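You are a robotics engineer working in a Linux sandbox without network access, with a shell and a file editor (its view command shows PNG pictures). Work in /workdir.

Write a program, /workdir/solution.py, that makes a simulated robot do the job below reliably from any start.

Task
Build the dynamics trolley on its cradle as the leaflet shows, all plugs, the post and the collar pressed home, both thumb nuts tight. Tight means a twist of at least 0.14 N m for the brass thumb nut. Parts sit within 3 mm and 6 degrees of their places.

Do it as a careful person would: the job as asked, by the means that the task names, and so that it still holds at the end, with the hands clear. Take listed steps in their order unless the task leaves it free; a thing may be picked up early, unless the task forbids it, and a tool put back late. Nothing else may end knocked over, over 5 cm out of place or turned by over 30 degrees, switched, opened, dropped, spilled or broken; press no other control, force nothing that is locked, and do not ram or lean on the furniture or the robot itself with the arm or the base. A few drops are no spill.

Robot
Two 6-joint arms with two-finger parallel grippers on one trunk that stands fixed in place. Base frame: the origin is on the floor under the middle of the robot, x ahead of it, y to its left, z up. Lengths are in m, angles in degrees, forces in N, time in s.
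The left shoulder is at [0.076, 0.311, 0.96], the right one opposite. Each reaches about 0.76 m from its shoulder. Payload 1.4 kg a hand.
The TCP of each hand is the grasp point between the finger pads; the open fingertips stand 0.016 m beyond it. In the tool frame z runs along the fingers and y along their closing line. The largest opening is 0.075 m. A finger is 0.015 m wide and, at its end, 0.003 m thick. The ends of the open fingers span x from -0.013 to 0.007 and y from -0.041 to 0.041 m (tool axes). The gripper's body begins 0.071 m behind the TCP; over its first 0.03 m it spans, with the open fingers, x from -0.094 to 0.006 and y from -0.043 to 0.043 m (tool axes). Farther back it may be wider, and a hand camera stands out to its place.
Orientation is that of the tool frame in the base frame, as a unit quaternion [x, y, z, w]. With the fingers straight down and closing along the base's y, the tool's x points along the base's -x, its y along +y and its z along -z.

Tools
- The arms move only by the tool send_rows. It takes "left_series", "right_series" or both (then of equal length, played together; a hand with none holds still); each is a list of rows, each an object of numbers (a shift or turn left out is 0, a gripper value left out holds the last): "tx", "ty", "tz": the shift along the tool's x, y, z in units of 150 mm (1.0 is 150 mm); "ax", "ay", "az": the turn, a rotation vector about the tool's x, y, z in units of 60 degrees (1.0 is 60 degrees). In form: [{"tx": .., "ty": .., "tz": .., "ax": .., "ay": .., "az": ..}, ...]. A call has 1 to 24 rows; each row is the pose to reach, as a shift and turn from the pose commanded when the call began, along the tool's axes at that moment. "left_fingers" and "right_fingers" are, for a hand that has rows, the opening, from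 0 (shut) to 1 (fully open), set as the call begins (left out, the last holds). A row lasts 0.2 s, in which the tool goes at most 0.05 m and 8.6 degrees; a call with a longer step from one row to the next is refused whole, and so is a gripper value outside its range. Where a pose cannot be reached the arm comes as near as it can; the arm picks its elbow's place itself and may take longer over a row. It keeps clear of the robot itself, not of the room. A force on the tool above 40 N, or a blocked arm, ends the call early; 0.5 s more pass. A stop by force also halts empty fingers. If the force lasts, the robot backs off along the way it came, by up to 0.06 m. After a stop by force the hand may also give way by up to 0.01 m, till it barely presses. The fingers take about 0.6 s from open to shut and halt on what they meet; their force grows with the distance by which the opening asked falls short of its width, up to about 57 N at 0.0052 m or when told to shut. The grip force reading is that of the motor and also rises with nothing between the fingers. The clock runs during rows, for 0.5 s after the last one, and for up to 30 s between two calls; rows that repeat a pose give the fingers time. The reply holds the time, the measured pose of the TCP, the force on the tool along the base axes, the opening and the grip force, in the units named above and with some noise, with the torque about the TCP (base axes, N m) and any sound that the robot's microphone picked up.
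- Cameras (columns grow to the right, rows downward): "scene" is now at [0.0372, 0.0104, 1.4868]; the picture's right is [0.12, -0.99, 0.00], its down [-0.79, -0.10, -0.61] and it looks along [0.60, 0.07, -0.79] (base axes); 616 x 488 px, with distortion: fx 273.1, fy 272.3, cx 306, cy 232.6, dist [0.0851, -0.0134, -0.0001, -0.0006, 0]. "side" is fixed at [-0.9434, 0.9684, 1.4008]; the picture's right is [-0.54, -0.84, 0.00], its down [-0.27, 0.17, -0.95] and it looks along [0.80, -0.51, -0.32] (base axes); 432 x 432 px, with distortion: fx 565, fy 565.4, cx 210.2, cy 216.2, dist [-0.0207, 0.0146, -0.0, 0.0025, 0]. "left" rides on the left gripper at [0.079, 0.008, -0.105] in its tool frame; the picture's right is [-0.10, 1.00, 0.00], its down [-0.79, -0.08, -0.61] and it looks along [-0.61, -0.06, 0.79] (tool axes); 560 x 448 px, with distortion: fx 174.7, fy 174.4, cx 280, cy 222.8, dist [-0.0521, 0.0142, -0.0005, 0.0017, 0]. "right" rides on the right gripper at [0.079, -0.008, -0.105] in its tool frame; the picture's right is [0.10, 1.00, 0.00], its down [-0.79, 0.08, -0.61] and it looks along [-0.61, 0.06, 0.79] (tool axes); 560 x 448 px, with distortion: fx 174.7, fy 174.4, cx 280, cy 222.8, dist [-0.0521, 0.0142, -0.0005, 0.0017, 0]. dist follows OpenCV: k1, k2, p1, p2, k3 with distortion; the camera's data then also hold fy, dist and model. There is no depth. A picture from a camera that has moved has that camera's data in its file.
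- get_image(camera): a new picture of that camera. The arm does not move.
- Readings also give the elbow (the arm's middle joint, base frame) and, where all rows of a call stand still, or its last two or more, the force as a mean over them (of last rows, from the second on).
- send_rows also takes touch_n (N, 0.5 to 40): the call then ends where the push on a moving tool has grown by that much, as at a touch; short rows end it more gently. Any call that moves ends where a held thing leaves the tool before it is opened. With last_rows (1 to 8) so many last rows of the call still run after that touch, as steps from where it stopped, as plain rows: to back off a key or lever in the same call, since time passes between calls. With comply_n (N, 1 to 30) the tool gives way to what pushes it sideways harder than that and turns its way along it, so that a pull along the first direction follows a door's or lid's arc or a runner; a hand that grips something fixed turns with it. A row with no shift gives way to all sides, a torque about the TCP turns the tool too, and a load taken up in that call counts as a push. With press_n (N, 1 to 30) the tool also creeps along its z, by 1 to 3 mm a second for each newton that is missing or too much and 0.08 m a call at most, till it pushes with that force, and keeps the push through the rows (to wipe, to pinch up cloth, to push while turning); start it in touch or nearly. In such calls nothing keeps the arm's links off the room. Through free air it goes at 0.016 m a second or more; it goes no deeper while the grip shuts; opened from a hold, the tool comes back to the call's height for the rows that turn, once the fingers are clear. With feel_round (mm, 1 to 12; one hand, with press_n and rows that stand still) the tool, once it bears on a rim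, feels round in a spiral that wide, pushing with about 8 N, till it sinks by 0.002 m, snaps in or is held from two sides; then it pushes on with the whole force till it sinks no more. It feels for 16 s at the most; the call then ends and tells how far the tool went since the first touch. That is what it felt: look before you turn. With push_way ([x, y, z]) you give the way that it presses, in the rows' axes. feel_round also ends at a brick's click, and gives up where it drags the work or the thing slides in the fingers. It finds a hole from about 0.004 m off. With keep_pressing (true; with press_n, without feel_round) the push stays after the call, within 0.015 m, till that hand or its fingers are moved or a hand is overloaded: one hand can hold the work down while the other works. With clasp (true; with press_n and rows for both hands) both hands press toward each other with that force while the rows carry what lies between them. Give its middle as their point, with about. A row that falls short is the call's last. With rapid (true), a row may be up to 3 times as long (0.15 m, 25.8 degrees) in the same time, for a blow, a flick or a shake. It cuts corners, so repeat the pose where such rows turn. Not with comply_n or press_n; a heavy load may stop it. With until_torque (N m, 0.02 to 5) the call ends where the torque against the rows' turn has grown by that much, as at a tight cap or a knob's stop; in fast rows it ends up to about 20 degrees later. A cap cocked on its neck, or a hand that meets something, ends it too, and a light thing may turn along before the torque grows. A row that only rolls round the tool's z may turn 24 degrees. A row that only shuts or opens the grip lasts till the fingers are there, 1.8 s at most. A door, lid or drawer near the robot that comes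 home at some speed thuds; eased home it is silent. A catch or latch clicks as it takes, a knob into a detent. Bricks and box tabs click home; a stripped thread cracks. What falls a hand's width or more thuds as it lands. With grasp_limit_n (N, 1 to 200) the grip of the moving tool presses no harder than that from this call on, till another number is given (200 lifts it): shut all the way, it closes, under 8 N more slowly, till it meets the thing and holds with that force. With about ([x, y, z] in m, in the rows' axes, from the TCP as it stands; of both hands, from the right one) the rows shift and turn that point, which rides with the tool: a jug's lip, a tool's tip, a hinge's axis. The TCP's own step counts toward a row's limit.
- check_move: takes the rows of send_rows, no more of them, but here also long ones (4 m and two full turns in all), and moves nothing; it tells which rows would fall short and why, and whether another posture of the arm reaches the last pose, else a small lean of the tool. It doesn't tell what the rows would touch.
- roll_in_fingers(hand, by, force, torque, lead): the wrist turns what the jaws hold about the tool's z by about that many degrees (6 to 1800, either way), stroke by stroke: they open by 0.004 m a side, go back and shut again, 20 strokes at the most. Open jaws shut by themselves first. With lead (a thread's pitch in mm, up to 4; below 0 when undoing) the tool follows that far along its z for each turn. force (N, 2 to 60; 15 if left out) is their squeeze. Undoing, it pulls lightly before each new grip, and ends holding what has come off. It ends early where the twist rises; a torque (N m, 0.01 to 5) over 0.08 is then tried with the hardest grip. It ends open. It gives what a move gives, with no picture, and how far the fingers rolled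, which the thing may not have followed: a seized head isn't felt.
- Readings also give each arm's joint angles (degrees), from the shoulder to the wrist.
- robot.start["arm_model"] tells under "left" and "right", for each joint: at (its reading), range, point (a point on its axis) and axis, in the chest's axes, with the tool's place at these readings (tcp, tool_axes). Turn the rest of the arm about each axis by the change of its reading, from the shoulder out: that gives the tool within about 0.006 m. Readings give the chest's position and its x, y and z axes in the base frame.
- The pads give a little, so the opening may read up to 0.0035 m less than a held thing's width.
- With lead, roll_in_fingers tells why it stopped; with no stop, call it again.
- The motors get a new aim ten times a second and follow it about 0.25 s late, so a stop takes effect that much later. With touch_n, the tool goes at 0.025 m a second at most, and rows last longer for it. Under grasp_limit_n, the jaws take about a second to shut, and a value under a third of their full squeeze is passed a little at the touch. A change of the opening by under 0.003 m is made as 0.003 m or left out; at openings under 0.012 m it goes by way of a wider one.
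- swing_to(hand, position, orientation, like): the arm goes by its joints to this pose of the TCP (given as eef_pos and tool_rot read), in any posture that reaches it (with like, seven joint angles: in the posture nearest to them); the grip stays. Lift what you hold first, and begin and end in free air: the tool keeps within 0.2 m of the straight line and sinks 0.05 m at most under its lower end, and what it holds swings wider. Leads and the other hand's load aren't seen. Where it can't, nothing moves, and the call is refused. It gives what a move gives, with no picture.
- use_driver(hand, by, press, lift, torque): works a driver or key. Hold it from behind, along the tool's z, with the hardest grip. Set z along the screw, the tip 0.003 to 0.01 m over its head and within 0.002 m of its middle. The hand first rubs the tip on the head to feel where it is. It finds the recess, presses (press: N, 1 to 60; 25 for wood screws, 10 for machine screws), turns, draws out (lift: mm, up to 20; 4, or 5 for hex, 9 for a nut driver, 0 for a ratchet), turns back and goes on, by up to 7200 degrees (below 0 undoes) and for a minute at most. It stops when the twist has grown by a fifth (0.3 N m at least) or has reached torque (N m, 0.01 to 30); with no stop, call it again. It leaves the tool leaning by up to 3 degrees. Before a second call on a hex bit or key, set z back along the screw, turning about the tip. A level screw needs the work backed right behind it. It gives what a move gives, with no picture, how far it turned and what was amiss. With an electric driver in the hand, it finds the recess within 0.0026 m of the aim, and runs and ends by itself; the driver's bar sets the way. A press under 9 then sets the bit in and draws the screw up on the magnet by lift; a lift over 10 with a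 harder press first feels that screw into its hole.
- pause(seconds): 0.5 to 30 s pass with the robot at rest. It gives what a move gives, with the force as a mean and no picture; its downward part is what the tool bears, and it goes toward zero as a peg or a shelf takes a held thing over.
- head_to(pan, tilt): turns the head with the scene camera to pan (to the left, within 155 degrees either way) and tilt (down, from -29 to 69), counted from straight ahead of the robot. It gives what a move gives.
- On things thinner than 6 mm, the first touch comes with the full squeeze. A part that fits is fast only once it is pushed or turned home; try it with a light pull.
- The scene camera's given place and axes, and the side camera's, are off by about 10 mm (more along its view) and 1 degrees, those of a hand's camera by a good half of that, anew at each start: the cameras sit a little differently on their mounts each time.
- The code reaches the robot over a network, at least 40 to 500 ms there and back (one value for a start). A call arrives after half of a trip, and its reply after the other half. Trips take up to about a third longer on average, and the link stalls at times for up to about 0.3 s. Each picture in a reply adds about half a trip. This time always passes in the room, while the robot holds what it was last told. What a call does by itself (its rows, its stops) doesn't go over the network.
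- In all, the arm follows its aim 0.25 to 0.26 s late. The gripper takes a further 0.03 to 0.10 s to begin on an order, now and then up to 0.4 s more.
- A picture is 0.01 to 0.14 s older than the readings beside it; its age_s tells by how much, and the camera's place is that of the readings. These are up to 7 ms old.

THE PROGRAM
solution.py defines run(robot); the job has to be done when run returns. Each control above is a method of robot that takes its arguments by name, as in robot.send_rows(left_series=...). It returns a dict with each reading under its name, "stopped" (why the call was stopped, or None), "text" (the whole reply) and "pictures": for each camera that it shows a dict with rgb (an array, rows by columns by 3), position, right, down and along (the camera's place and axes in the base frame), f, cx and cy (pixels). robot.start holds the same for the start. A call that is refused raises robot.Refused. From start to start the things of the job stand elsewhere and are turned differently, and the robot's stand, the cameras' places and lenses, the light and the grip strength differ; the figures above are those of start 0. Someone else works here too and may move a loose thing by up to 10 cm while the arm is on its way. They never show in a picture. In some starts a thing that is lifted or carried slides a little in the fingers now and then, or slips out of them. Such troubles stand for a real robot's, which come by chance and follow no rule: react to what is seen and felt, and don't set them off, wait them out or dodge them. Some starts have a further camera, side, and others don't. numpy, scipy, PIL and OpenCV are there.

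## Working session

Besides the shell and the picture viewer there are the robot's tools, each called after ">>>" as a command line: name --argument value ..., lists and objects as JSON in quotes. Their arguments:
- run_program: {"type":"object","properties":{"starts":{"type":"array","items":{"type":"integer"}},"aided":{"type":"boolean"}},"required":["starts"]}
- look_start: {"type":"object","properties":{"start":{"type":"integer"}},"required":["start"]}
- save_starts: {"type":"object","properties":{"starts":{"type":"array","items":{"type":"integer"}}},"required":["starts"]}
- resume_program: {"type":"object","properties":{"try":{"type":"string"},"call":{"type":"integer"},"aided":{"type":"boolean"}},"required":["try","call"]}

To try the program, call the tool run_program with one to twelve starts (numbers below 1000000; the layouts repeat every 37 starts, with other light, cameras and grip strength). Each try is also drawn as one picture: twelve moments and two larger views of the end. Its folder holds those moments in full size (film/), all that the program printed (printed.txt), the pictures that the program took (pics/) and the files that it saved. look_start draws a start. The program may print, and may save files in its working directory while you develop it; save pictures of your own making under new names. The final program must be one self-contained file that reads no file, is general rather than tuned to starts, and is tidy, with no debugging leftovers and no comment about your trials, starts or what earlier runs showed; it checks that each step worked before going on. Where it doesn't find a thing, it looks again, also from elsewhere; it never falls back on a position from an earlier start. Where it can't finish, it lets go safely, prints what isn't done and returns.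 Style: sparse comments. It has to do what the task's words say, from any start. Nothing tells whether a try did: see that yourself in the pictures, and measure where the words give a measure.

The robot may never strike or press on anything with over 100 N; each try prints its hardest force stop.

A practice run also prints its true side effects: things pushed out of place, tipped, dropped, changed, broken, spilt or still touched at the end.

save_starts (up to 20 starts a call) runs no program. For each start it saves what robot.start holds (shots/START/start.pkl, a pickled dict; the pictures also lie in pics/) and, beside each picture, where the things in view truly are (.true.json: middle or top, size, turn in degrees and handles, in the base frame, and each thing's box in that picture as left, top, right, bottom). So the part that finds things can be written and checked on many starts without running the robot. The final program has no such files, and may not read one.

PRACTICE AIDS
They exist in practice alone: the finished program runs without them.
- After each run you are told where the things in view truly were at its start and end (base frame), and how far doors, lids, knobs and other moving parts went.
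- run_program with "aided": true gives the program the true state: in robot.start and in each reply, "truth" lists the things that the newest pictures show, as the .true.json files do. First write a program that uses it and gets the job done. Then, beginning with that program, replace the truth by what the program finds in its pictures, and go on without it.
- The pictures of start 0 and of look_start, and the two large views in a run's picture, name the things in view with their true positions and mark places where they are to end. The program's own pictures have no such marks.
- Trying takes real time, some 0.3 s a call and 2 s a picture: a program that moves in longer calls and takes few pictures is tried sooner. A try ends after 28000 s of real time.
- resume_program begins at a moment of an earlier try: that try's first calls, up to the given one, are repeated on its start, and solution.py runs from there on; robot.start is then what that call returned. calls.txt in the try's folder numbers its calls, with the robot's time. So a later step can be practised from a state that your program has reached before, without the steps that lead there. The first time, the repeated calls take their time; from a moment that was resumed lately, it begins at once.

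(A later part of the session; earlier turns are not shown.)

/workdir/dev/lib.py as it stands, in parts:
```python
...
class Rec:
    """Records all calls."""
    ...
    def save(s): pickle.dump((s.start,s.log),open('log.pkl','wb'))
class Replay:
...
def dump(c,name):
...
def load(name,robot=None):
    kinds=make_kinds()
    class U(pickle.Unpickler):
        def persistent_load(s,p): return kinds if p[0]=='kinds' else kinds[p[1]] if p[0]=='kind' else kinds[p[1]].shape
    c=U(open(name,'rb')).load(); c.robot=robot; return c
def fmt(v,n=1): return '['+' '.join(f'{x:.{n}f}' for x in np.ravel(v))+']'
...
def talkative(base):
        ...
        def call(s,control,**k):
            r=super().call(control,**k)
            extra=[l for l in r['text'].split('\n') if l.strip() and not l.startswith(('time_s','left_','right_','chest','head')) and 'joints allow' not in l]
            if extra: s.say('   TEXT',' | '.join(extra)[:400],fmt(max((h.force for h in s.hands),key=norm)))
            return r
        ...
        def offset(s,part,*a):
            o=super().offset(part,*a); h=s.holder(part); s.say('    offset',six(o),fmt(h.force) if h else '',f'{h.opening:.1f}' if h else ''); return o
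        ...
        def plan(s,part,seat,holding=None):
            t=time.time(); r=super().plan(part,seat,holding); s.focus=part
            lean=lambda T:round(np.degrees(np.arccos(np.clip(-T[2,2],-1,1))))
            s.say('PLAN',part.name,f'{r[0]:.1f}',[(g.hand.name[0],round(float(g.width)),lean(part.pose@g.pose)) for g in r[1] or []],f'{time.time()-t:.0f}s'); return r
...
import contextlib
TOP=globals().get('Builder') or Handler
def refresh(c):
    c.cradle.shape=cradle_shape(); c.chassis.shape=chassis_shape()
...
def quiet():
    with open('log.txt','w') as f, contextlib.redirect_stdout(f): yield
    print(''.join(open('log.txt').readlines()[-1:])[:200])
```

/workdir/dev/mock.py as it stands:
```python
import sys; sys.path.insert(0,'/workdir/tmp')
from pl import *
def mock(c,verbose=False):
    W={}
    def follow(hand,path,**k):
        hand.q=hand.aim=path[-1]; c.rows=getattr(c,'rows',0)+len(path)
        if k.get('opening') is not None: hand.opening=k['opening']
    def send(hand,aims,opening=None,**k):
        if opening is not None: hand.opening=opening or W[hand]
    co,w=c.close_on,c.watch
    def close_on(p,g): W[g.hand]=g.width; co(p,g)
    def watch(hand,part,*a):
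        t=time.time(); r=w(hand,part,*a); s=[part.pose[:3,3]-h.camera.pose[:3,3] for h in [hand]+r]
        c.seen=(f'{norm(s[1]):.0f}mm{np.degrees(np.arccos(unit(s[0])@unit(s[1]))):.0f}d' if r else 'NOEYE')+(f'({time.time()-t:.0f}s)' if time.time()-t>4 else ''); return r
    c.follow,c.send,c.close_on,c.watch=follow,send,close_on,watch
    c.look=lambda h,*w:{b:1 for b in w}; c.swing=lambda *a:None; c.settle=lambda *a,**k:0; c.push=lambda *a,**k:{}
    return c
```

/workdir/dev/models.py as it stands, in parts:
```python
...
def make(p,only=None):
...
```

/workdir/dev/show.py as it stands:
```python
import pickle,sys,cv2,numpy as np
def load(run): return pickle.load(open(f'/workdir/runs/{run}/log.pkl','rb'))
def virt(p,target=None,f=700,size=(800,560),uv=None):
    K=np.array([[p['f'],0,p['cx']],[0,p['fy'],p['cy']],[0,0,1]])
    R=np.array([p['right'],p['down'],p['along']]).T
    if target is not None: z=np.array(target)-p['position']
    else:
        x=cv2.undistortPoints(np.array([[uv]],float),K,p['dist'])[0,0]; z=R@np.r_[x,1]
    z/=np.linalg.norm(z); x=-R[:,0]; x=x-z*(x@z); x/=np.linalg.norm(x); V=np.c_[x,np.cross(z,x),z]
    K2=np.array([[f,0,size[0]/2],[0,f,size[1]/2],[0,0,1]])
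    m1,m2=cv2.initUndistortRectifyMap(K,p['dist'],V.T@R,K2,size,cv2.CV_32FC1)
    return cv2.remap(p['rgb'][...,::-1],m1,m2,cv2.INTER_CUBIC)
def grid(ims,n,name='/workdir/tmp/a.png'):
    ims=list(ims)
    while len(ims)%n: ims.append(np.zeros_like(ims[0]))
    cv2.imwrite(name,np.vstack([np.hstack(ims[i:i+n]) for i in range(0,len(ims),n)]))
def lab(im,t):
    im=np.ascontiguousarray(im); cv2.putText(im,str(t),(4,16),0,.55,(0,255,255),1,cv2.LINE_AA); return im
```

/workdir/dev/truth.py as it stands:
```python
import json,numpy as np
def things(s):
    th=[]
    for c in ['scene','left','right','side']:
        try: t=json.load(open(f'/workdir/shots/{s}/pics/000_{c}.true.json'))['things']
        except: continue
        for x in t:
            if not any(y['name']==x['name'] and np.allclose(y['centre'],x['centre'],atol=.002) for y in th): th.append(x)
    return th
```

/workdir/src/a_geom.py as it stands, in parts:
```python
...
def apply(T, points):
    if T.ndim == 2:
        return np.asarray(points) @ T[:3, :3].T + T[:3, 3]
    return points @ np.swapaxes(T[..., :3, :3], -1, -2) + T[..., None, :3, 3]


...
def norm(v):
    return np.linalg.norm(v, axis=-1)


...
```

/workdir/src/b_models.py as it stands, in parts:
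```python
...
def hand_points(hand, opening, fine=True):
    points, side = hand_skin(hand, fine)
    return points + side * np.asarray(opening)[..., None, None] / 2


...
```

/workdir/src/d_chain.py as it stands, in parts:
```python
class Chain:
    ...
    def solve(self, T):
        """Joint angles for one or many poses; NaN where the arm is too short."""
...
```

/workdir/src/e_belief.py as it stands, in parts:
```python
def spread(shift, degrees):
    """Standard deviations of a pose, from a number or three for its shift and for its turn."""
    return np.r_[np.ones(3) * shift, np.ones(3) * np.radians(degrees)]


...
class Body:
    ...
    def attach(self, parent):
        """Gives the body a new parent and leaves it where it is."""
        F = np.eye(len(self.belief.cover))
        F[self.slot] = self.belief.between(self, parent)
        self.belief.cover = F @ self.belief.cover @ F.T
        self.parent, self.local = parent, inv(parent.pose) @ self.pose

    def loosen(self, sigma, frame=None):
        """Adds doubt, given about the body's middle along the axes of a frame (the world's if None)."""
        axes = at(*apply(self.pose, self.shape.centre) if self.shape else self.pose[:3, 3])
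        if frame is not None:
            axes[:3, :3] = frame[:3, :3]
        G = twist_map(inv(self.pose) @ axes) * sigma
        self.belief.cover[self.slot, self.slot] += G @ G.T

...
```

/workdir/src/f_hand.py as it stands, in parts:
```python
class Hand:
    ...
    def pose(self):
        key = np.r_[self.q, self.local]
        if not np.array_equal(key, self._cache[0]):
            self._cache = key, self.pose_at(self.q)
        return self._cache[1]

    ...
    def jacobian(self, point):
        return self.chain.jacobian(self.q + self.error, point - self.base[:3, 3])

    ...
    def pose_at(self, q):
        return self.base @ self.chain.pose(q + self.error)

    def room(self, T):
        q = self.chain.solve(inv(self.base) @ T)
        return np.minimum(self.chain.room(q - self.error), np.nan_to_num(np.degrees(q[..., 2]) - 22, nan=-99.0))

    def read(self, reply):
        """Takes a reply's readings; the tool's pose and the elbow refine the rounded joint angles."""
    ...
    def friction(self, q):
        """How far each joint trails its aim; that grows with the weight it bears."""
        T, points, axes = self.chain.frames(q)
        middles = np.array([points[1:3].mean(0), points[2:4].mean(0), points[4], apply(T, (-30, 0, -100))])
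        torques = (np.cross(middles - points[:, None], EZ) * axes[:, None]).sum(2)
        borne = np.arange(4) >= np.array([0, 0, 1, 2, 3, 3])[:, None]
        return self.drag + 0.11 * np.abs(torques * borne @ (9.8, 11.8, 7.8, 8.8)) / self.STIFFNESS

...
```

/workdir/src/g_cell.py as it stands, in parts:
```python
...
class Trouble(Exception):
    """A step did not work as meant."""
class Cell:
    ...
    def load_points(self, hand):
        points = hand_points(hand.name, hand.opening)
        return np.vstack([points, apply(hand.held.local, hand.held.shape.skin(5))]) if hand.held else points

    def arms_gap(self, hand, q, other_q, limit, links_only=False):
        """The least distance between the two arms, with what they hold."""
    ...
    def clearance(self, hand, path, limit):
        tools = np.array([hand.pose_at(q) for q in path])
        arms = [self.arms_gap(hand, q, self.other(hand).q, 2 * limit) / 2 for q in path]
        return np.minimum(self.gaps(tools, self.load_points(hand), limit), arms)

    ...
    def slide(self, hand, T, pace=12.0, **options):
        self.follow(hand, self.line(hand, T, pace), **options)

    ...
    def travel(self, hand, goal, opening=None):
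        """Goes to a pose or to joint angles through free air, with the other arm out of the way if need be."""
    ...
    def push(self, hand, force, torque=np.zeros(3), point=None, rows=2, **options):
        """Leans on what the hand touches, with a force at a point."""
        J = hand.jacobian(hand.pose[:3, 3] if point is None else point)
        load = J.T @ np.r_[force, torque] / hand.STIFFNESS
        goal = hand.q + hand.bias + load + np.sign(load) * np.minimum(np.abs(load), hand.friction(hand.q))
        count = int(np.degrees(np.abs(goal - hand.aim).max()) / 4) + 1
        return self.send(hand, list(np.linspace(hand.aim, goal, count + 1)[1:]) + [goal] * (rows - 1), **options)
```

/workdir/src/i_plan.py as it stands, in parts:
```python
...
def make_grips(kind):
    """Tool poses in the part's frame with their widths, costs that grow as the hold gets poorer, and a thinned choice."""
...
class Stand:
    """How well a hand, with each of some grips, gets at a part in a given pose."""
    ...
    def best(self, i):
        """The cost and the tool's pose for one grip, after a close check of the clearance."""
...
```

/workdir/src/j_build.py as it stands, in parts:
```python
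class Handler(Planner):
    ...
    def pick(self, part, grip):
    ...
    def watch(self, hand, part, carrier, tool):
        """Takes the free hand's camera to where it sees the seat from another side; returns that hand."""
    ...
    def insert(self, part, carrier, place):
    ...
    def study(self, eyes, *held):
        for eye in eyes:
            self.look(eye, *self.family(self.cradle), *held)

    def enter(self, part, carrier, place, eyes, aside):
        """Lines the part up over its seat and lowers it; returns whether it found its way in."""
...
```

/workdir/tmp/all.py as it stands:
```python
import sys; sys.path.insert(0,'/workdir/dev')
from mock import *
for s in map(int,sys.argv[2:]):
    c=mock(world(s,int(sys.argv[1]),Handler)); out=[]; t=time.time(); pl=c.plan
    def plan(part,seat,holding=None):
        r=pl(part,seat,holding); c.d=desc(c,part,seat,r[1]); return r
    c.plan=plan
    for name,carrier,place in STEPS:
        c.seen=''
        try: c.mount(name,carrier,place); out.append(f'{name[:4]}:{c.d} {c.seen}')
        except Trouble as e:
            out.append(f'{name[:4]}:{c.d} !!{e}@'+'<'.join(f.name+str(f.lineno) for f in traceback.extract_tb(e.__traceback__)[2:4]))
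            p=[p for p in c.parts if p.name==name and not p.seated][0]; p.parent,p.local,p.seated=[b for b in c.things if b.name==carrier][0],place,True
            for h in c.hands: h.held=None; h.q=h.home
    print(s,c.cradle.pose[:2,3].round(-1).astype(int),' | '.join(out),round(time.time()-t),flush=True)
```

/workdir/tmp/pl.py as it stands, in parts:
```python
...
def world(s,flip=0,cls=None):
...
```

```bash
cd /workdir; grep -v ' look ' runs/016_start7/log.txt | cut -c1-110 | sed 's/  */ /g'; echo; sed 's/  */ /g' runs/016_start2/log.txt | cut -c1-150 | sed -n 5,34p
```

```text
#16 35s surveyed
#16 35s PLAN wheel set 1.3 [('l', 7, 5)] 2s
#24 50s settle 0.29 in 3
#25 51s closed 7.0/7.4 [0.2 0.4 0.1][-0.1 0.3 -0.2]
#44 82s settle 0.84 in 7
#44 82s offset [0.3 -0.6 10.8][-0.4 0.2 -0.8] [1.1 0.0 -0.4] 7.0
#44 82s offset [0.3 -0.6 10.8][-0.4 0.2 -0.8] [1.1 0.0 -0.4] 7.0
#45 84s offset [-1.9 1.2 1.6][0.3 0.8 -0.7] [-4.4 3.6 1.1] 7.0
#46 85s offset [0.1 0.6 1.6][-0.1 0.1 -0.2] [5.0 -4.4 0.0] 7.0
#46 85s offset [0.1 0.6 1.6][-0.1 0.1 -0.2] [5.0 -4.4 0.0] 7.0
#47 86s offset [-0.5 0.6 1.3][-0.1 0.1 -0.1] [-2.7 2.9 3.5] 7.0
#50 90s offset [0.9 1.9 1.7][-0.2 0.1 0.1] [-2.9 1.1 -0.8] 7.0
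#55 100s offset [0.6 0.0 1.4][-0.9 -0.1 0.1] 
#55 100s DONE 0 wheel set
#55 100s PLAN wheel set 1.3 [('l', 7, 5)] 2s
#61 114s settle 0.35 in 0
#62 115s closed 7.1/7.4 [-0.0 0.1 0.3][-0.2 -0.0 0.2]
#81 147s settle 1.46 in 7
#81 147s offset [0.6 -1.1 10.5][-0.5 -0.4 0.2] [1.8 -0.4 -1.2] 7.0
#81 147s offset [0.6 -1.1 10.5][-0.5 -0.4 0.2] [1.8 -0.4 -1.2] 7.0
#82 148s offset [-1.7 0.2 4.6][0.0 0.3 0.3] [-0.6 0.9 0.6] 7.0
#83 150s offset [0.2 1.0 0.5][0.3 -0.0 0.2] [0.4 -1.1 4.5] 7.0
#83 150s offset [0.2 1.0 0.5][0.3 -0.0 0.2] [0.4 -1.1 4.5] 7.0
#84 151s offset [-0.3 0.4 0.3][0.2 0.1 0.1] [-1.3 -1.2 5.2] 7.0
#87 155s offset [-0.7 0.8 0.5][0.3 0.2 0.1] [-0.4 1.1 0.9] 7.0
#92 165s offset [0.5 -0.2 0.9][-1.7 -0.4 0.1] 
#92 165s DONE 1 wheel set
#92 165s PLAN ballast 1.4 [('l', 60, 10)] 1s
#101 180s settle 0.27 in 4
#102 182s closed 59.6/60.0 [0.1 0.7 -0.1][-0.1 -0.1 -0.1]
#120 210s settle 1.37 in 7
#120 210s offset [0.4 -0.3 9.7][-0.8 -0.4 0.9] [0.7 -0.6 -2.4] 59.6
#120 210s offset [0.4 -0.3 9.7][-0.8 -0.4 0.9] [0.7 -0.6 -2.4] 59.6
#121 212s offset [-0.7 0.1 7.6][-0.6 -0.2 0.9] [-4.7 2.4 2.1] 59.6
#122 213s offset [-1.2 -0.9 7.5][-0.3 0.1 0.5] [-5.5 3.2 3.5] 59.6
#123 215s offset [-1.8 0.5 6.8][-0.0 0.3 0.5] [0.3 -0.8 8.1] 59.6
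#134 226s settle 0.84 in 6
#134 226s offset [1.0 -1.0 10.9][0.1 0.2 0.0] [-1.5 1.7 -2.0] 59.6
#134 226s offset [1.0 -1.0 10.9][0.1 0.2 0.0] [-1.5 1.7 -2.0] 59.6
#135 228s offset [-1.1 0.4 -0.2][0.7 1.0 -0.0] [0.5 0.6 -0.2] 59.6
#136 229s offset [0.7 0.5 -0.1][-0.3 -0.2 0.1] [5.5 -3.5 -3.2] 59.6
#136 229s offset [0.7 0.5 -0.1][-0.3 -0.2 0.1] [5.5 -3.5 -3.2] 59.6
#137 230s offset [-0.1 0.2 -0.1][0.0 -0.2 -0.0] [-2.9 2.0 1.2] 59.6
#140 234s offset [1.0 1.7 -0.5][-0.1 -0.2 0.2] [2.4 -1.8 0.4] 59.6
#145 244s offset [1.1 0.5 -0.2][-0.8 -0.5 0.1] 
#145 244s DONE 2 ballast
#152 260s inspect keeper [254.0 232.0 758.0] True [250.2 232.0 748.0][52.4 94.9 89.3]
#152 260s PLAN keeper 6.7 [('l', 40, 3), ('r', 17, 93)] 2s
#157 270s settle 0.61 in 0
#158 271s closed 39.1/39.6 [0.5 0.8 0.7][-0.0 0.1 -0.1]
#172 293s settle 0.47 in 3
#173 294s closed 17.4/17.2 [-0.8 -0.2 -0.5][-0.0 0.2 0.0]
#195 328s settle 1.77 in 7
#195 328s offset [0.5 -0.1 11.2][0.2 -0.5 0.3] [-0.8 0.4 -1.3] 17.2
#195 328s offset [0.5 -0.1 11.2][0.2 -0.5 0.3] [-0.8 0.4 -1.3] 17.2
#196 330s offset [0.5 -0.2 8.8][0.0 -0.5 0.4] [-3.9 -2.1 2.4] 17.1
#197 331s offset [0.5 0.4 7.9][0.1 -0.4 -0.2] [-1.2 -0.8 4.1] 17.1
#198 332s offset [-0.0 0.7 6.2][0.0 -0.4 -0.1] [-0.4 -0.5 5.4] 17.1
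#199 334s offset [0.9 0.3 6.3][0.1 -0.4 -0.1] [-2.3 0.5 5.1] 17.1
#202 338s TEXT heard: snap [-0.7 -0.3 23.2]
#204 340s offset [0.6 0.3 1.3][-0.0 -0.1 -0.2] [-5.8 -3.4 -2.9] 17.1
#210 352s offset [0.2 -0.3 0.7][-0.6 0.9 -0.2] 
#210 352s DONE 3 keeper
#217 367s inspect keeper [344.0 229.0 758.0] True [347.7 225.5 748.9][14.8 -115.4 -129.3]
#217 367s PLAN keeper 6.7 [('l', 40, 5), ('r', 17, 86)] 1s
#222 378s settle 0.86 in 0
#223 379s closed 39.3/39.6 [0.2 -0.1 0.8][0.2 -0.0 0.1]
#237 404s settle 0.85 in 2
#238 405s closed 17.2/17.2 [-1.5 -1.1 0.1][-0.5 -0.5 -0.2]
#262 443s settle 0.88 in 7
#262 443s offset [0.4 0.9 13.6][0.4 0.4 0.6] [2.6 1.3 0.0] 16.9
#262 443s offset [0.4 0.9 13.6][0.4 0.4 0.6] [2.6 1.3 0.0] 16.9
#263 445s offset [-0.9 0.2 9.6][0.1 0.7 0.6] [-3.9 -4.3 2.3] 16.9
#264 446s offset [0.6 2.1 9.3][0.6 0.3 -0.0] [6.6 5.0 2.2] 16.9
#265 448s offset [-0.5 0.8 5.7][0.2 0.6 -0.1] [-0.2 -0.6 5.8] 16.9
#266 449s offset [0.4 2.2 8.6][0.5 0.0 -0.0] [5.9 2.6 2.6] 16.9
#268 452s TEXT heard: snap [1.4 0.6 15.8]
#270 455s offset [-0.6 1.8 1.4][0.6 0.1 -0.0] [-5.5 -5.5 -1.6] 16.9
#276 467s offset [0.2 -0.3 -0.1][-1.6 -0.2 -0.2] 
#276 467s DONE 4 keeper
#276 467s PLAN tow eye 3.3 [('r', 31, 40)] 1s
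#284 482s settle 0.74 in 3
#285 484s closed 30.9/31.4 [0.7 0.5 0.4][-0.0 0.1 -0.1]
#302 509s settle 0.88 in 6
#302 509s offset [1.0 0.6 13.1][1.0 -0.2 -0.0] [2.4 2.3 0.2] 30.9
#302 509s offset [1.0 0.6 13.1][1.0 -0.2 -0.0] [2.4 2.3 0.2] 30.9
#303 510s offset [0.1 0.3 9.9][1.0 0.1 0.1] [-4.3 -4.6 0.9] 30.9
#304 512s offset [-1.2 1.7 9.6][0.6 0.3 0.3] [-6.7 -5.7 0.5] 30.9
#305 513s offset [-1.7 0.3 5.9][0.2 0.6 0.2] [1.2 1.2 5.4] 30.9
#306 515s offset [-1.0 2.3 6.6][0.7 0.2 0.4] [0.9 -0.1 6.6] 30.9
#308 518s TEXT heard: snap [-1.2 0.4 14.6]
#310 521s offset [-0.1 1.9 2.1][1.2 0.1 0.2] [1.9 -0.1 1.1] 30.9
#315 530s offset [-0.0 -0.1 -0.0][0.5 -0.7 0.4] 
#315 530s DONE 5 tow eye
#315 530s PLAN buffer 1.1 [('r', 31, 1)] 2s
#321 542s settle 0.44 in 0
#322 544s closed 30.9/31.4 [-0.8 -0.4 -0.1][0.0 0.1 0.0]
#337 568s settle 0.68 in 4
#337 568s offset [1.0 0.9 14.4][0.7 -0.1 -0.3] [2.2 1.1 -0.5] 30.9
#337 568s offset [1.0 0.9 14.4][0.7 -0.1 -0.3] [2.2 1.1 -0.5] 30.9
#338 569s offset [-0.3 -0.0 9.3][0.3 0.3 -0.2] [-3.1 -1.4 0.2] 30.9
#339 571s offset [-0.2 -0.1 8.8][-0.2 0.1 0.0] [0.0 0.6 4.4] 30.9
#340 572s offset [-0.9 0.2 7.9][-0.1 0.2 -0.0] [-1.3 -0.9 7.1] 30.9
#347 579s settle 0.80 in 2
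#347 579s offset [1.1 0.7 14.5][0.1 -0.6 -0.1] [-3.3 -2.6 -2.0] 30.9
#347 579s offset [1.1 0.7 14.5][0.1 -0.6 -0.1] [-3.3 -2.6 -2.0] 30.9
#348 580s offset [-0.2 0.1 7.4][-0.4 0.1 -0.1] [-5.5 -4.8 -0.1] 30.9
#349 582s offset [1.3 -0.9 4.7][-0.2 -0.0 -0.1] [2.7 2.7 6.6] 30.9
#349 582s offset [1.3 -0.9 4.7][-0.2 -0.0 -0.1] [2.7 2.7 6.6] 30.9
#350 583s offset [0.2 0.8 4.4][-0.2 -0.0 0.2] [3.4 0.8 5.8] 30.9
#353 587s TEXT heard: snap [0.1 0.3 23.1]
#355 589s offset [0.3 0.1 -0.0][-0.3 -0.2 0.1] [-1.7 -1.2 -1.4] 30.9
#360 600s offset [-0.1 -0.1 0.4][-0.3 0.3 -0.0] 
#360 600s DONE 6 buffer
#360 600s PLAN deck 1.4 [('l', 54, 10)] 2s
#370 616s settle 1.88 in 5
#371 618s closed 53.8/54.0 [0.4 -0.5 1.3][-0.1 -0.1 0.0]
#386 646s settle 0.59 in 3
#386 646s offset [0.8 -0.3 21.1][-0.0 -0.6 -0.1] [0.7 -0.9 -1.0] 53.8
#386 646s offset [0.8 -0.3 21.1][-0.0 -0.6 -0.1] [0.7 -0.9 -1.0] 53.8
#387 647s offset [-1.5 1.3 10.8][0.8 0.3 -0.0] [-2.5 1.6 -0.6] 53.8
#388 649s offset [-1.3 -0.3 0.5][0.3 0.4 -0.1] [0.2 -0.5 0.1] 53.8
#388 649s offset [-1.3 -0.3 0.5][0.3 0.4 -0.1] [0.2 -0.5 0.1] 53.8
#389 650s offset [-0.7 -0.5 0.0][-0.2 0.1 -0.1] [3.9 -3.1 -0.6] 53.8
#392 654s offset [-0.9 -0.7 0.1][-0.1 0.0 -0.2] [-1.0 0.2 -1.3] 53.8
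#397 664s offset [-0.8 -1.1 -0.2][-0.1 -0.3 0.0] 
#397 664s DONE 7 deck

#16 34s surveyed
#16 34s PLAN wheel set 3.0 [('l', 7, 30)] 2s
#18 40s look l board 0.77 wheel set 0.65 local doubt [0.3 0.3 0.1][0.1 0.2 0.4]
#20 43s look l board 0.68 wheel set 0.63 local doubt [0.2 0.2 0.1][0.1 0.1 0.4]
#26 50s settle 2.68 in 5
#27 51s closed 7.1/7.4 [-1.7 -1.3 -1.5][0.3 0.3 0.0]
#28 51s look l board 0.51 wheel set 0.56 local doubt [0.3 0.2 0.1][0.1 0.2 0.5]
#30 54s look l wheel set 0.65 wheel set 0.65 local [-1.1 -2.1 0.3][-1.1 0.6 -0.2] doubt [0.3 0.2 0.1][0.1 0.2 0.8]
#35 70s look l cradle 0.81 wheel set 0.62 local [-0.9 -1.8 0.3][-1.0 0.9 -0.1] doubt [0.2 0.2 0.1][0.1 0.1 0.8]
#36 70s look r cradle 0.29 wheel set 0.56 local [-0.1 -1.4 0.0][-0.9 0.5 -0.3] doubt [0.1 0.1 0.1][0.1 0.1 0.7]
#38 74s look l cradle 0.80 wheel set 0.61 local [-0.2 -1.4 0.1][-0.8 0.6 -0.2] doubt [0.1 0.1 0.1][0.1 0.1 0.7]
#39 74s look r cradle 0.39 wheel set 0.56 local [0.0 -1.4 0.0][-0.8 0.5 -0.2] doubt [0.1 0.1 0.1][0.1 0.1 0.7]
#46 83s settle 94.74 in 7
#46 83s offset [13.4 39.7 27.6][4.0 0.2 4.4] [3.6 9.1 14.4] 7.1
#46 83s offset [13.4 39.7 27.6][4.0 0.2 4.4] [3.6 9.1 14.4] 7.1
#47 84s offset [14.6 42.8 27.4][4.1 0.2 4.7] [1.7 5.0 12.5] 7.1
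#48 88s offset [14.0 39.4 28.4][3.8 0.3 4.4] [2.3 10.7 11.9] 7.1
#49 90s offset [14.1 44.6 26.3][4.5 0.8 5.1] [4.1 0.7 11.4] 7.1
#50 90s look l cradle 0.81 wheel set 0.60 local [-0.3 -1.4 0.1][-0.3 1.2 0.0] doubt [0.2 0.2 0.1][0.1 0.2 0.9]
#51 90s look r cradle 0.38 wheel set 0.54 local [-0.4 -1.3 0.1][-0.2 1.8 -0.3] doubt [0.1 0.1 0.1][0.1 0.1 0.8]
#53 94s look l cradle 0.81 wheel set 0.60 local [-0.4 -1.4 0.1][-0.2 1.7 -0.2] doubt [0.1 0.1 0.1][0.1 0.1 0.8]
#54 94s look r cradle 0.38 wheel set 0.48 local [-0.3 -1.3 0.1][-0.3 1.7 -0.2] doubt [0.1 0.1 0.1][0.1 0.1 0.7]
#61 103s settle 94.04 in 7
#61 103s offset [12.6 39.5 27.3][4.1 0.3 4.6] [-6.5 13.2 12.5] 7.1
#61 103s offset [12.6 39.5 27.3][4.1 0.3 4.6] [-6.5 13.2 12.5] 7.1
#62 104s offset [13.7 42.5 27.5][4.3 0.4 4.8] [-1.5 5.3 10.1] 7.1
#63 108s offset [13.3 39.5 28.1][4.1 0.3 4.5] [-1.2 11.1 11.8] 7.1
#64 110s offset [13.4 44.8 26.5][4.7 0.8 5.1] [-2.1 2.0 8.5] 7.1
#65 110s look l cradle 0.82 wheel set 0.60 local [-0.4 -1.5 0.2][-0.2 1.5 0.0] doubt [0.2 0.2 0.1][0.1 0.2 1.0]
#66 110s look r cradle 0.39 wheel set 0.51 local [-0.7 -1.4 0.2][-0.2 2.2 0.1] doubt [0.1 0.1 0.1][0.1 0.1 0.9]
```

```bash
cd /workdir && cat > tmp/t1.py <<'E'
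import sys; sys.path.insert(0,'/workdir/dev')
from lib import *
talkative(Handler)
st,log=pickle.load(open('runs/016_start2/log.pkl','rb'))
for n,name,k,r in log:
    if name!='get_image' and 30<n<42: print(n,*[fmt(np.array(r[s+'_eef_pos'])*1000,0)+fmt(r[s+'_ft_force'])+fmt(r[s+'_joint angles'],0) for s in HANDS])
P={n:r['pictures'][k['camera']]['rgb'][::-1,::-1,::-1] for n,name,k,r in log if name=='get_image'}
f=cv2.imread(sorted(glob.glob('runs/016_start2/film/*'))[-1])[:,40:600]; f=cv2.copyMakeBorder(f,0,48,0,0,0)
grid([P[50],P[51],f],3)
E
python3 tmp/t1.py
```

```text
31 [563 160 869][0.0 -0.1 1.4][12 62 0 36 68 73 -18] [287 -450 979][2.3 -1.0 1.6][-29 9 0 96 76 90 -29]
32 [563 -4 841][4.6 4.6 8.3][24 69 0 33 56 54 -58] [287 -450 979][2.1 -1.4 0.1][-29 9 0 96 76 90 -29]
33 [563 -4 841][4.4 4.2 8.0][24 69 0 33 56 54 -58] [287 -449 979][3.9 -0.4 0.7][-29 9 0 96 76 90 -29]
34 [563 -4 841][1.9 5.7 7.3][24 69 0 33 56 54 -57] [617 -101 835][-1.3 -0.4 2.1][13 47 0 97 -23 77 53]
37 [563 -6 841][2.6 9.3 11.1][25 69 0 32 56 54 -57] [618 -100 836][-0.3 -0.5 2.1][13 47 0 97 -23 77 53]
40 [562 -6 840][-1.9 8.9 12.2][25 69 0 32 56 54 -57] [618 -100 836][-0.7 -0.3 2.3][13 47 0 97 -23 77 53]
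41 [563 -6 840][-8.8 13.1 9.0][25 70 0 31 57 54 -57] [618 -100 836][-0.4 -0.1 1.9][13 47 0 97 -23 77 53]
```

View /workdir/tmp/a.png

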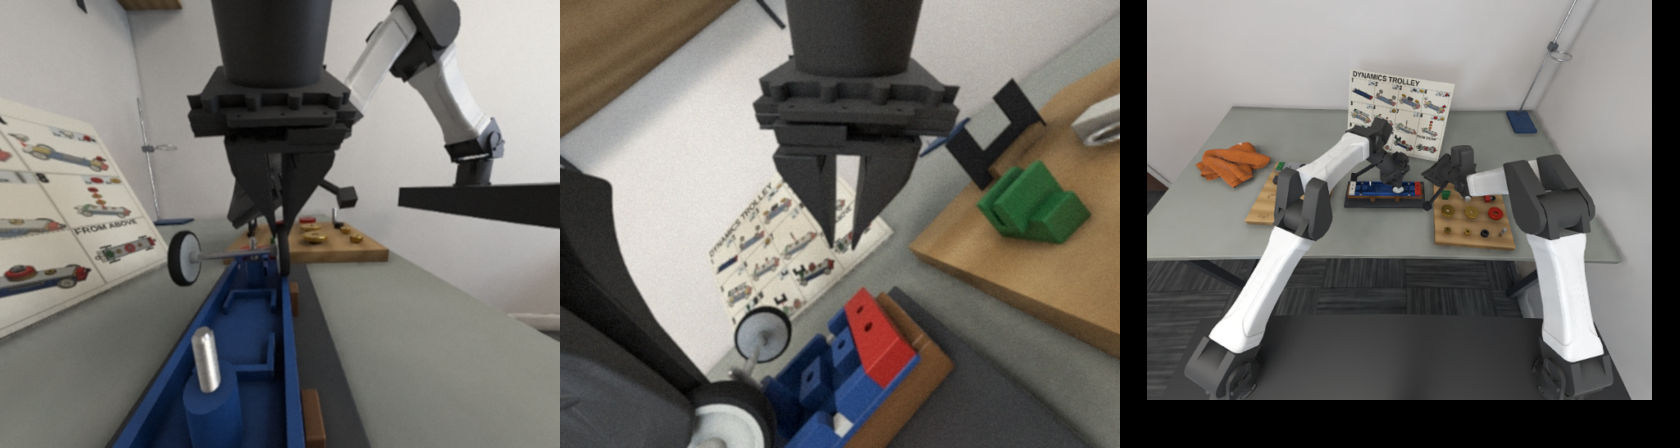

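```bash
cd /workdir && cat > dev/ed.py <<'E'
class Edit:
    def __init__(s,f): s.f='/workdir/'+(f if '/' in f else [x for x in ('src/'+y for y in __import__('os').listdir('/workdir/src')) if x.startswith('src/'+f+'_')][0]); s.s=open(s.f).read()
    def __call__(s,a,b):
        assert a in s.s,a
        s.s=s.s.replace(a,b); open(s.f,'w').write(s.s); return s
    def between(s,a,b,new):
        i=s.s.index(a); j=s.s.index(b,i) if b else len(s.s); s.s=s.s[:i]+new+s.s[j:]; open(s.f,'w').write(s.s); return s
E
PYTHONPATH=dev python3 - <<'E'
from ed import *
e=Edit('b'); e("45.2) @ ON","46.2) @ ON")("(38.8, 42.8)","(38.8, 43.7)")
e=Edit('g')
e.between("    def clearance(self","    def call(self",'''    def clearance(self, hand, path, limit):
        return self.gaps(np.array([hand.pose_at(q) for q in path]), self.load_points(hand), limit)

    def is_free(self, hand, path):
        """Whether a path keeps well clear of everything, or draws clear of what is close at its ends."""
        other = self.other(hand).q
        tips = np.array([apply(hand.pose_at(q), [(0, 0, 30), (90, 0, -110), (-90, 0, -80)]) for q in path])
        run = np.r_[0, np.cumsum(norm(np.diff(tips, axis=0)).max(1) + 1e-6)]

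        def keeps(gap, limit, spacing):
            along = np.linspace(0, run[-1], int(run[-1] / spacing) + 2)
            gaps = gap(np.array([np.interp(along, run, joint) for joint in path.T]).T)
            ends = np.minimum(gaps[0] + 0.25 * np.maximum(along - 25, 0), gaps[-1] + 0.25 * np.maximum(along[::-1] - 25, 0))
            return (gaps >= np.minimum(ends, limit) - 1.5).all()

        return (hand.chain.room(path[1:]).min() > -4
                and all(keeps(lambda qs: self.clearance(hand, qs, 22), 22, spacing) for spacing in (40, 9))
                and keeps(lambda qs: np.array([self.arms_gap(hand, q, other, 32) for q in qs]), 32, 22))

''')
e("        ends = self.clearance(hand, [hand.q, goal], 16)\n","")
e.between("            path = np.array(path)\n","                return list(path[1:])","            if self.is_free(hand, np.array(path)):\n")
e("return list(path[1:])","return path[1:]")
e("self.clearance(hand, [hand.q], 25)[0] >= 20:","min(self.clearance(hand, [hand.q], 25)[0], self.arms_gap(hand, hand.q, other.q, 25)) >= 20:")
e("""        pull = (hand.aim - hand.bias - path[-1])""","""        if free and hand.synced and np.degrees(np.abs(path[-1] - hand.q)).max() > 2.5:
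            raise Trouble(f'the {hand.name} arm is held up')
        pull = (hand.aim - hand.bias - path[-1])""")
e=Edit('j'); e("self.push(hand, -4 * EZ, point","self.push(hand, -(6 if part.kind.pressed else 3) * EZ, point")
e("self.slide(hand, tool, 7)","self.slide(hand, tool, 7, free=False)")
e("self.slide(hand, at(z=32) @ hand.pose, 6)","self.slide(hand, at(z=32) @ hand.pose, 6, free=False)")
E
cat > solution.py <<'E'
import sys; sys.path.insert(0,'/workdir/dev')
from lib import *
Dev=talkative(TOP)
def run(robot):
    r=Rec(robot,397); c=load('/workdir/runs/016_start7/s397.pkl',r); refresh(c)
    with quiet():
        try:
            name,_,place=STEPS[8]; car=c.chassis
            part=[p for p in c.parts if p.name=='nut'][0]
            g=c.plan(part,car.pose@place)[1][0]; c.pick(part,g); h=g.hand
            tool=Stand(c,h,part,car.pose@place,inv(part.local)[None],np.array([22]),22,1).best(0)[1]
            place=inv(car.pose)@tool@part.local
            c.travel(h,at(z=26)@tool); eyes=[h]+c.watch(h,part,car,tool)
            print(c.enter(part,car,place,eyes,np.zeros(2)))
            c.push(h,np.zeros(3)); c.study(eyes,part); c.offset(part,car,place); c.place=place; dump(c,f's{r.n}.pkl')
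            for k in range(3):
                c.call(r.roll_in_fingers,hand=h.name,by=360,force=15,torque=0.2,lead=1.0)
                c.offset(part,car,place)
                if k==0: part.attach(car); h.held=None
                part.loosen(spread((.3,.3,2),.5)); c.study(eyes); c.offset(part,car,place)
        except Exception: traceback.print_exc(file=sys.stdout); dump(c,f'x{r.n}.pkl')
    r.save()
E
(python3 tmp/all.py 0 0 16 2 33 7 > tmp/o1.txt 2>&1 &)
```

```text
(no output)
```

>>> resume_program --try "016_start7" --call 397 --aided true

```text
start 7: the program ran to its end; ended at 881 s after 38 calls; force stops 0; side effects: none; picture: runs/017_start7/film.png
truly, at the start (base frame, m): wheel set middle [0.323, 0.441, 0.785], turned -90.0 degrees; wheel set middle [0.323, 0.363, 0.785], turned -90.0 degrees; ballast block middle [0.433, 0.425, 0.772], turned -90.0 degrees; trolley deck middle [0.498, 0.365, 0.779], turned -90.0 degrees; brass mass middle [0.359, -0.187, 0.776], turned 177.0 degrees; brass mass middle [0.355, -0.267, 0.776], turned 177.0 degrees; red mass middle [0.351, -0.347, 0.777], turned 177.0 degrees; timing card middle [0.49, -0.274, 0.789], turned -93.0 degrees; axle keeper middle [0.249, 0.23, 0.749], turned 123.0 degrees; brass thumb nut middle [0.284, -0.179, 0.769], turned 177.0 degrees; axle keeper middle [0.345, 0.223, 0.749], turned -169.0 degrees; brass thumb nut middle [0.281, -0.244, 0.769], turned 177.0 degrees; mass post middle [0.276, -0.348, 0.778], turned 177.0 degrees; grip collar middle [0.278, -0.298, 0.769], turned 177.0 degrees; card clip middle [0.429, -0.186, 0.773], turned -93.0 degrees; red buffer middle [0.421, -0.345, 0.766], turned -93.0 degrees
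truly, at the end (base frame, m): wheel set middle [0.438, -0.038, 0.786], turned 90.0 degrees; wheel set middle [0.439, 0.138, 0.786], turned 90.0 degrees; ballast block middle [0.439, 0.05, 0.789], turned -90.0 degrees; trolley deck middle [0.438, 0.051, 0.812], turned -91.0 degrees; brass mass middle [0.359, -0.187, 0.776], turned 177.0 degrees; brass mass middle [0.355, -0.267, 0.776], turned 177.0 degrees; red mass middle [0.351, -0.347, 0.777], turned 177.0 degrees; timing card middle [0.49, -0.274, 0.789], turned -93.0 degrees; brass thumb nut middle [0.439, 0.102, 0.824], turned 68.0 degrees; axle keeper middle [0.439, 0.138, 0.792], turned -90.0 degrees; brass thumb nut middle [0.281, -0.244, 0.769], turned 177.0 degrees; mass post middle [0.276, -0.348, 0.778], turned 177.0 degrees; grip collar middle [0.278, -0.298, 0.769], turned 177.0 degrees; card clip middle [0.429, -0.186, 0.773], turned -93.0 degrees; red buffer middle [0.437, -0.079, 0.795], turned -90.0 degrees; tow hitch middle [0.439, 0.18, 0.795], turned -90.0 degrees
#435 880s     offset [35.7 7.2 13.7][15.7 -14.6 -58.8]
```

```bash
cd /workdir; sed 's/  */ /g' runs/017_start7/log.txt | cut -c1-420; cat tmp/o1.txt | grep -o '^[0-9]* \|[a-z ]*:[^|]*\(!!\|NOEYE\)[^|]*\| [0-9]*$' | tr '\n' ' '
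```

```text
#397 0s PLAN nut 2.5 [('l', 22, 20)] 1s
#399 670s look l board 0.81 nut 0.70 local doubt [0.2 0.1 0.2][0.4 0.4 0.5]
#401 672s look l board 0.80 nut 0.64 local doubt [0.2 0.1 0.2][0.3 0.3 0.5]
#404 677s settle 0.95 in 2
#405 678s closed 20.0/22.0 [-1.0 -0.4 -0.4][0.0 -0.2 0.0]
#406 678s look l board 0.81 nut 0.56 local doubt [0.3 0.2 0.2][0.4 0.4 1.1]
#408 681s look l nut 0.40 nut 0.40 local [-0.5 -0.3 1.1][-0.1 0.5 0.3] doubt [0.3 0.2 0.2][0.7 0.7 1.3]
#413 698s look l cradle 0.54 nut 0.46 local [-0.4 -0.3 0.9][-0.1 0.6 0.5] doubt [0.3 0.2 0.3][0.5 0.6 1.3]
#414 698s look r cradle 0.69 nut 0.00 local [-1.2 -0.7 1.4][-0.1 0.6 0.5] doubt [0.2 0.1 0.1][0.5 0.6 1.3]
#416 701s look l cradle 0.61 nut 0.48 local [-1.1 -0.7 1.3][-0.0 0.7 0.5] doubt [0.2 0.1 0.1][0.5 0.5 1.3]
#417 701s look r cradle 0.68 nut 0.16 local [-1.4 -0.8 1.6][0.0 0.2 0.3] doubt [0.1 0.1 0.1][0.5 0.5 1.3]
#420 706s settle 0.91 in 3
#420 706s offset [0.5 -0.1 13.8][-1.1 -0.5 -0.1] [2.4 -1.1 0.5] 19.5
#420 706s offset [0.5 -0.1 13.8][-1.1 -0.5 -0.1] [2.4 -1.1 0.5] 19.5
#421 707s offset [-1.1 0.8 11.0][-1.0 -0.2 -0.0] [0.0 -0.2 1.9] 19.5
#422 709s offset [-0.1 0.3 5.8][-0.3 -0.0 0.0] [-4.9 3.1 0.9] 19.5
#422 709s offset [-0.1 0.3 5.8][-0.3 -0.0 0.0] [-4.9 3.1 0.9] 19.5
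#423 710s offset [-0.4 0.6 5.6][-0.2 -0.0 0.0] [-1.8 1.0 5.5] 19.5
True
#425 712s look l cradle 0.62 nut 0.49 local [-1.4 -0.9 1.6][-0.1 0.3 0.4] doubt [0.1 0.1 0.1][0.4 0.5 1.3]
#426 712s look r cradle 0.67 nut 0.09 local [-1.4 -0.8 1.6][-0.1 0.3 0.3] doubt [0.1 0.1 0.1][0.4 0.4 1.3]
#426 712s offset [-0.3 -0.0 5.8][-0.3 0.0 -0.1] [0.6 0.3 0.8] 19.5
#427 763s TEXT stopped: the force on the tool changed by as much as was asked; the commanded pose is now the measured one | fingers rolled: 93.0 | strokes: 3 [-3.3 -0.8 0.6]
#427 763s offset [39.1 6.0 16.9][15.8 -14.7 -58.5] [0.9 -0.6 0.6] 74.9
#428 763s look l cradle 0.36 nut 0.00 local doubt [0.7 0.7 1.9][0.7 0.7 1.4]
#429 763s look r cradle 0.00 nut 9.00 local doubt [1.6 1.4 2.3][0.7 0.7 1.4]
#429 763s offset [35.7 6.9 13.6][15.7 -14.7 -58.8] 
#430 876s TEXT fingers rolled: 44.0 | strokes: 3 | stopped: the grip shut on nothing [-0.5 -0.1 0.8]
#430 876s offset [35.7 6.9 13.6][15.7 -14.7 -58.8] 
#431 876s look l cradle 0.50 nut 0.00 local doubt [0.9 0.9 2.7][0.8 0.8 1.5]
#432 876s look r cradle 0.32 nut 9.00 local doubt [0.9 0.9 2.7][0.8 0.8 1.5]
#432 876s offset [35.7 7.1 13.7][15.7 -14.6 -58.8] 
#433 880s TEXT fingers rolled: 0.0 | strokes: 0 | stopped: the jaws are shut, and hold nothing [0.3 0.6 0.7]
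#433 880s offset [35.7 7.1 13.7][15.7 -14.6 -58.8] 
#434 880s look l cradle 0.50 nut 0.00 local doubt [1.1 1.1 3.3][1.0 1.0 1.5]
#435 880s look r cradle 0.31 nut 9.00 local doubt [1.1 1.1 3.3][1.0 1.0 1.5]
#435 880s offset [35.7 7.2 13.7][15.7 -14.6 -58.8] 
0   ball:10Lx10 !!the left arm has no free way@insert131<travel188   65 16   27 2   38 33   29 7   40 
```

```bash
cd /workdir && cat >> dev/lib.py <<'E'
def zoom(run,ns,cols=3,crop=(120,90,420,330),s=1):
    d=glob.glob(f'/workdir/runs/{run}*')[0]; ims=[]
    for n in ns:
        im=cv2.imread(f'{d}/ov/{n:04d}.jpg')[crop[1]:crop[3],crop[0]:crop[2]]; ims.append(lab(cv2.resize(im,None,fx=s,fy=s,interpolation=cv2.INTER_AREA if s<1 else cv2.INTER_CUBIC),n))
    grid(ims,cols)
E
python3 -c "
import sys; sys.path.insert(0,'/workdir/dev')
from lib import *
zoom('017',[401,408,414,417,425,426],3,(170,130,370,290),2)"
```

```text
(no output)
```

View /workdir/tmp/a.png

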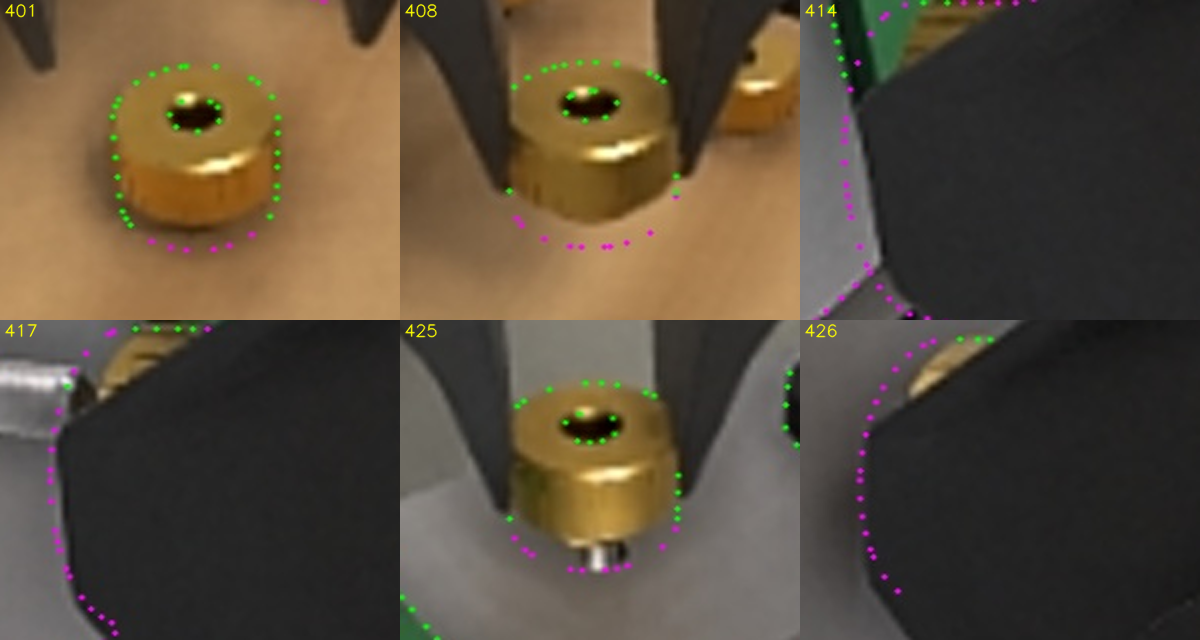

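```bash
cd /workdir && python3 - <<'E'
import json,glob
d=json.load(open(glob.glob('/workdir/shots/7/pics/*scene*.true.json')[0]))
d=d if isinstance(d,list) else d.get('things',d)
print([(t['name'],t['size']) for t in d])
E
cat > src/k_turn.py <<'E'
class Turner(Handler):
    """Screws the thumb nuts down."""

    PITCH = 1.0

    def strokes(self, nut, seat):
        """A hand, and its tool's poses in the seat's frame along the longest clockwise stroke that it can make."""
        poses, widths, costs, _ = nut.kind.grips
        chosen = np.flatnonzero((poses[:, 2, 2] < -0.3) & (costs < costs.min() + 1))
        best, count = (-np.inf, None, None), len(nut.kind.same)
        for hand in self.hands:
            stand = Stand(self, hand, nut, seat, poses[chosen], widths[chosen] + 4, 6, 1)
            for n, i in enumerate(chosen):
                ring = np.tile(stand.costs[n], 2)
                for first, length in itertools.product(range(count), range(3, 11)):
                    merit = length - 1.5 * ring[first:first + length].max() - 2 * costs[i]
                    if merit > best[0]:
                        tools = stand.tools[n, (first + np.arange(length)[::-1]) % count]
                        gap = self.gaps(tools, hand_points(hand.name, widths[i] + PLAY + 4), 5, [nut]).min()
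                        if gap > 2.5 and merit + 0.5 * (gap - 5) > best[0]:
                            best = merit + 0.5 * (gap - 5), hand, inv(seat) @ tools
        if best[1] is None:
            raise Trouble('no hand can turn the nut')
        return best[1:]

    def twist(self, hand, point, way):
        """The clockwise twist that the hand puts on something at the point, as its joints move that way."""
        load = (hand.aim - hand.bias - hand.q - way * hand.friction(hand.q)) * hand.STIFFNESS
        return -np.linalg.solve(hand.jacobian(point).T, load)[5] / 1000
E
sed -i "s/globals().get('Builder') or Handler/globals().get('Builder') or Turner/" dev/lib.py
cat > tmp/t1.py <<'E'
import sys; sys.path.insert(0,'/workdir/dev')
from mock import *
for s in (7,0,2,33,30):
    c=world(s,0,Turner)
    for name,car,place in STEPS[:10]:
        p=[p for p in c.parts if p.name==name and not p.seated][0]; p.parent,p.local,p.seated=c.chassis,place,True
        if name=='nut':
            p.kind.grips=p.kind.grips or make_grips(p.kind); t=time.time(); h,T=c.strokes(p,p.pose)
            print(s,h.name,len(T),round(np.degrees(np.arccos(-T[0,2,2]))),fmt(apply(T[0],(0,0,16))),round(time.time()-t,1))
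E
python3 tmp/t1.py
```

```text
[('wheel set', [0.046, 0.088, 0.046]), ('wheel set', [0.046, 0.088, 0.046]), ('ballast block', [0.06, 0.03, 0.02]), ('trolley deck', [0.21, 0.054, 0.014]), ('brass mass', [0.048, 0.048, 0.007]), ('brass mass', [0.048, 0.048, 0.007]), ('red mass', [0.048, 0.048, 0.011]), ('timing card', [0.09, 0.002, 0.055]), ('axle keeper', [0.04, 0.018, 0.024]), ('brass thumb nut', [0.022, 0.022, 0.014]), ('axle keeper', [0.04, 0.018, 0.024]), ('brass thumb nut', [0.022, 0.022, 0.014]), ('mass post', [0.012, 0.012, 0.059]), ('grip collar', [0.024, 0.024, 0.014]), ('card clip', [0.03, 0.028, 0.042]), ('red buffer', [0.037, 0.032, 0.027])]
7 left 10 0 [0.7 -0.7 5.0] 1.7
7 right 10 10 [-2.2 -0.6 5.5] 1.9
0 left 10 10 [-1.6 1.6 5.5] 1.4
0 left 9 30 [-1.1 2.0 7.1] 0.9
2 left 8 30 [-1.1 2.0 7.1] 0.9
2 left 7 50 [-0.7 2.7 7.2] 0.8
33 left 9 60 [-0.9 1.6 8.2] 0.6
33 right 8 30 [-2.2 0.6 7.1] 1.0
30 left 9 30 [-1.6 1.6 7.1] 0.8
30 left 8 50 [-1.4 2.4 7.2] 0.6
```

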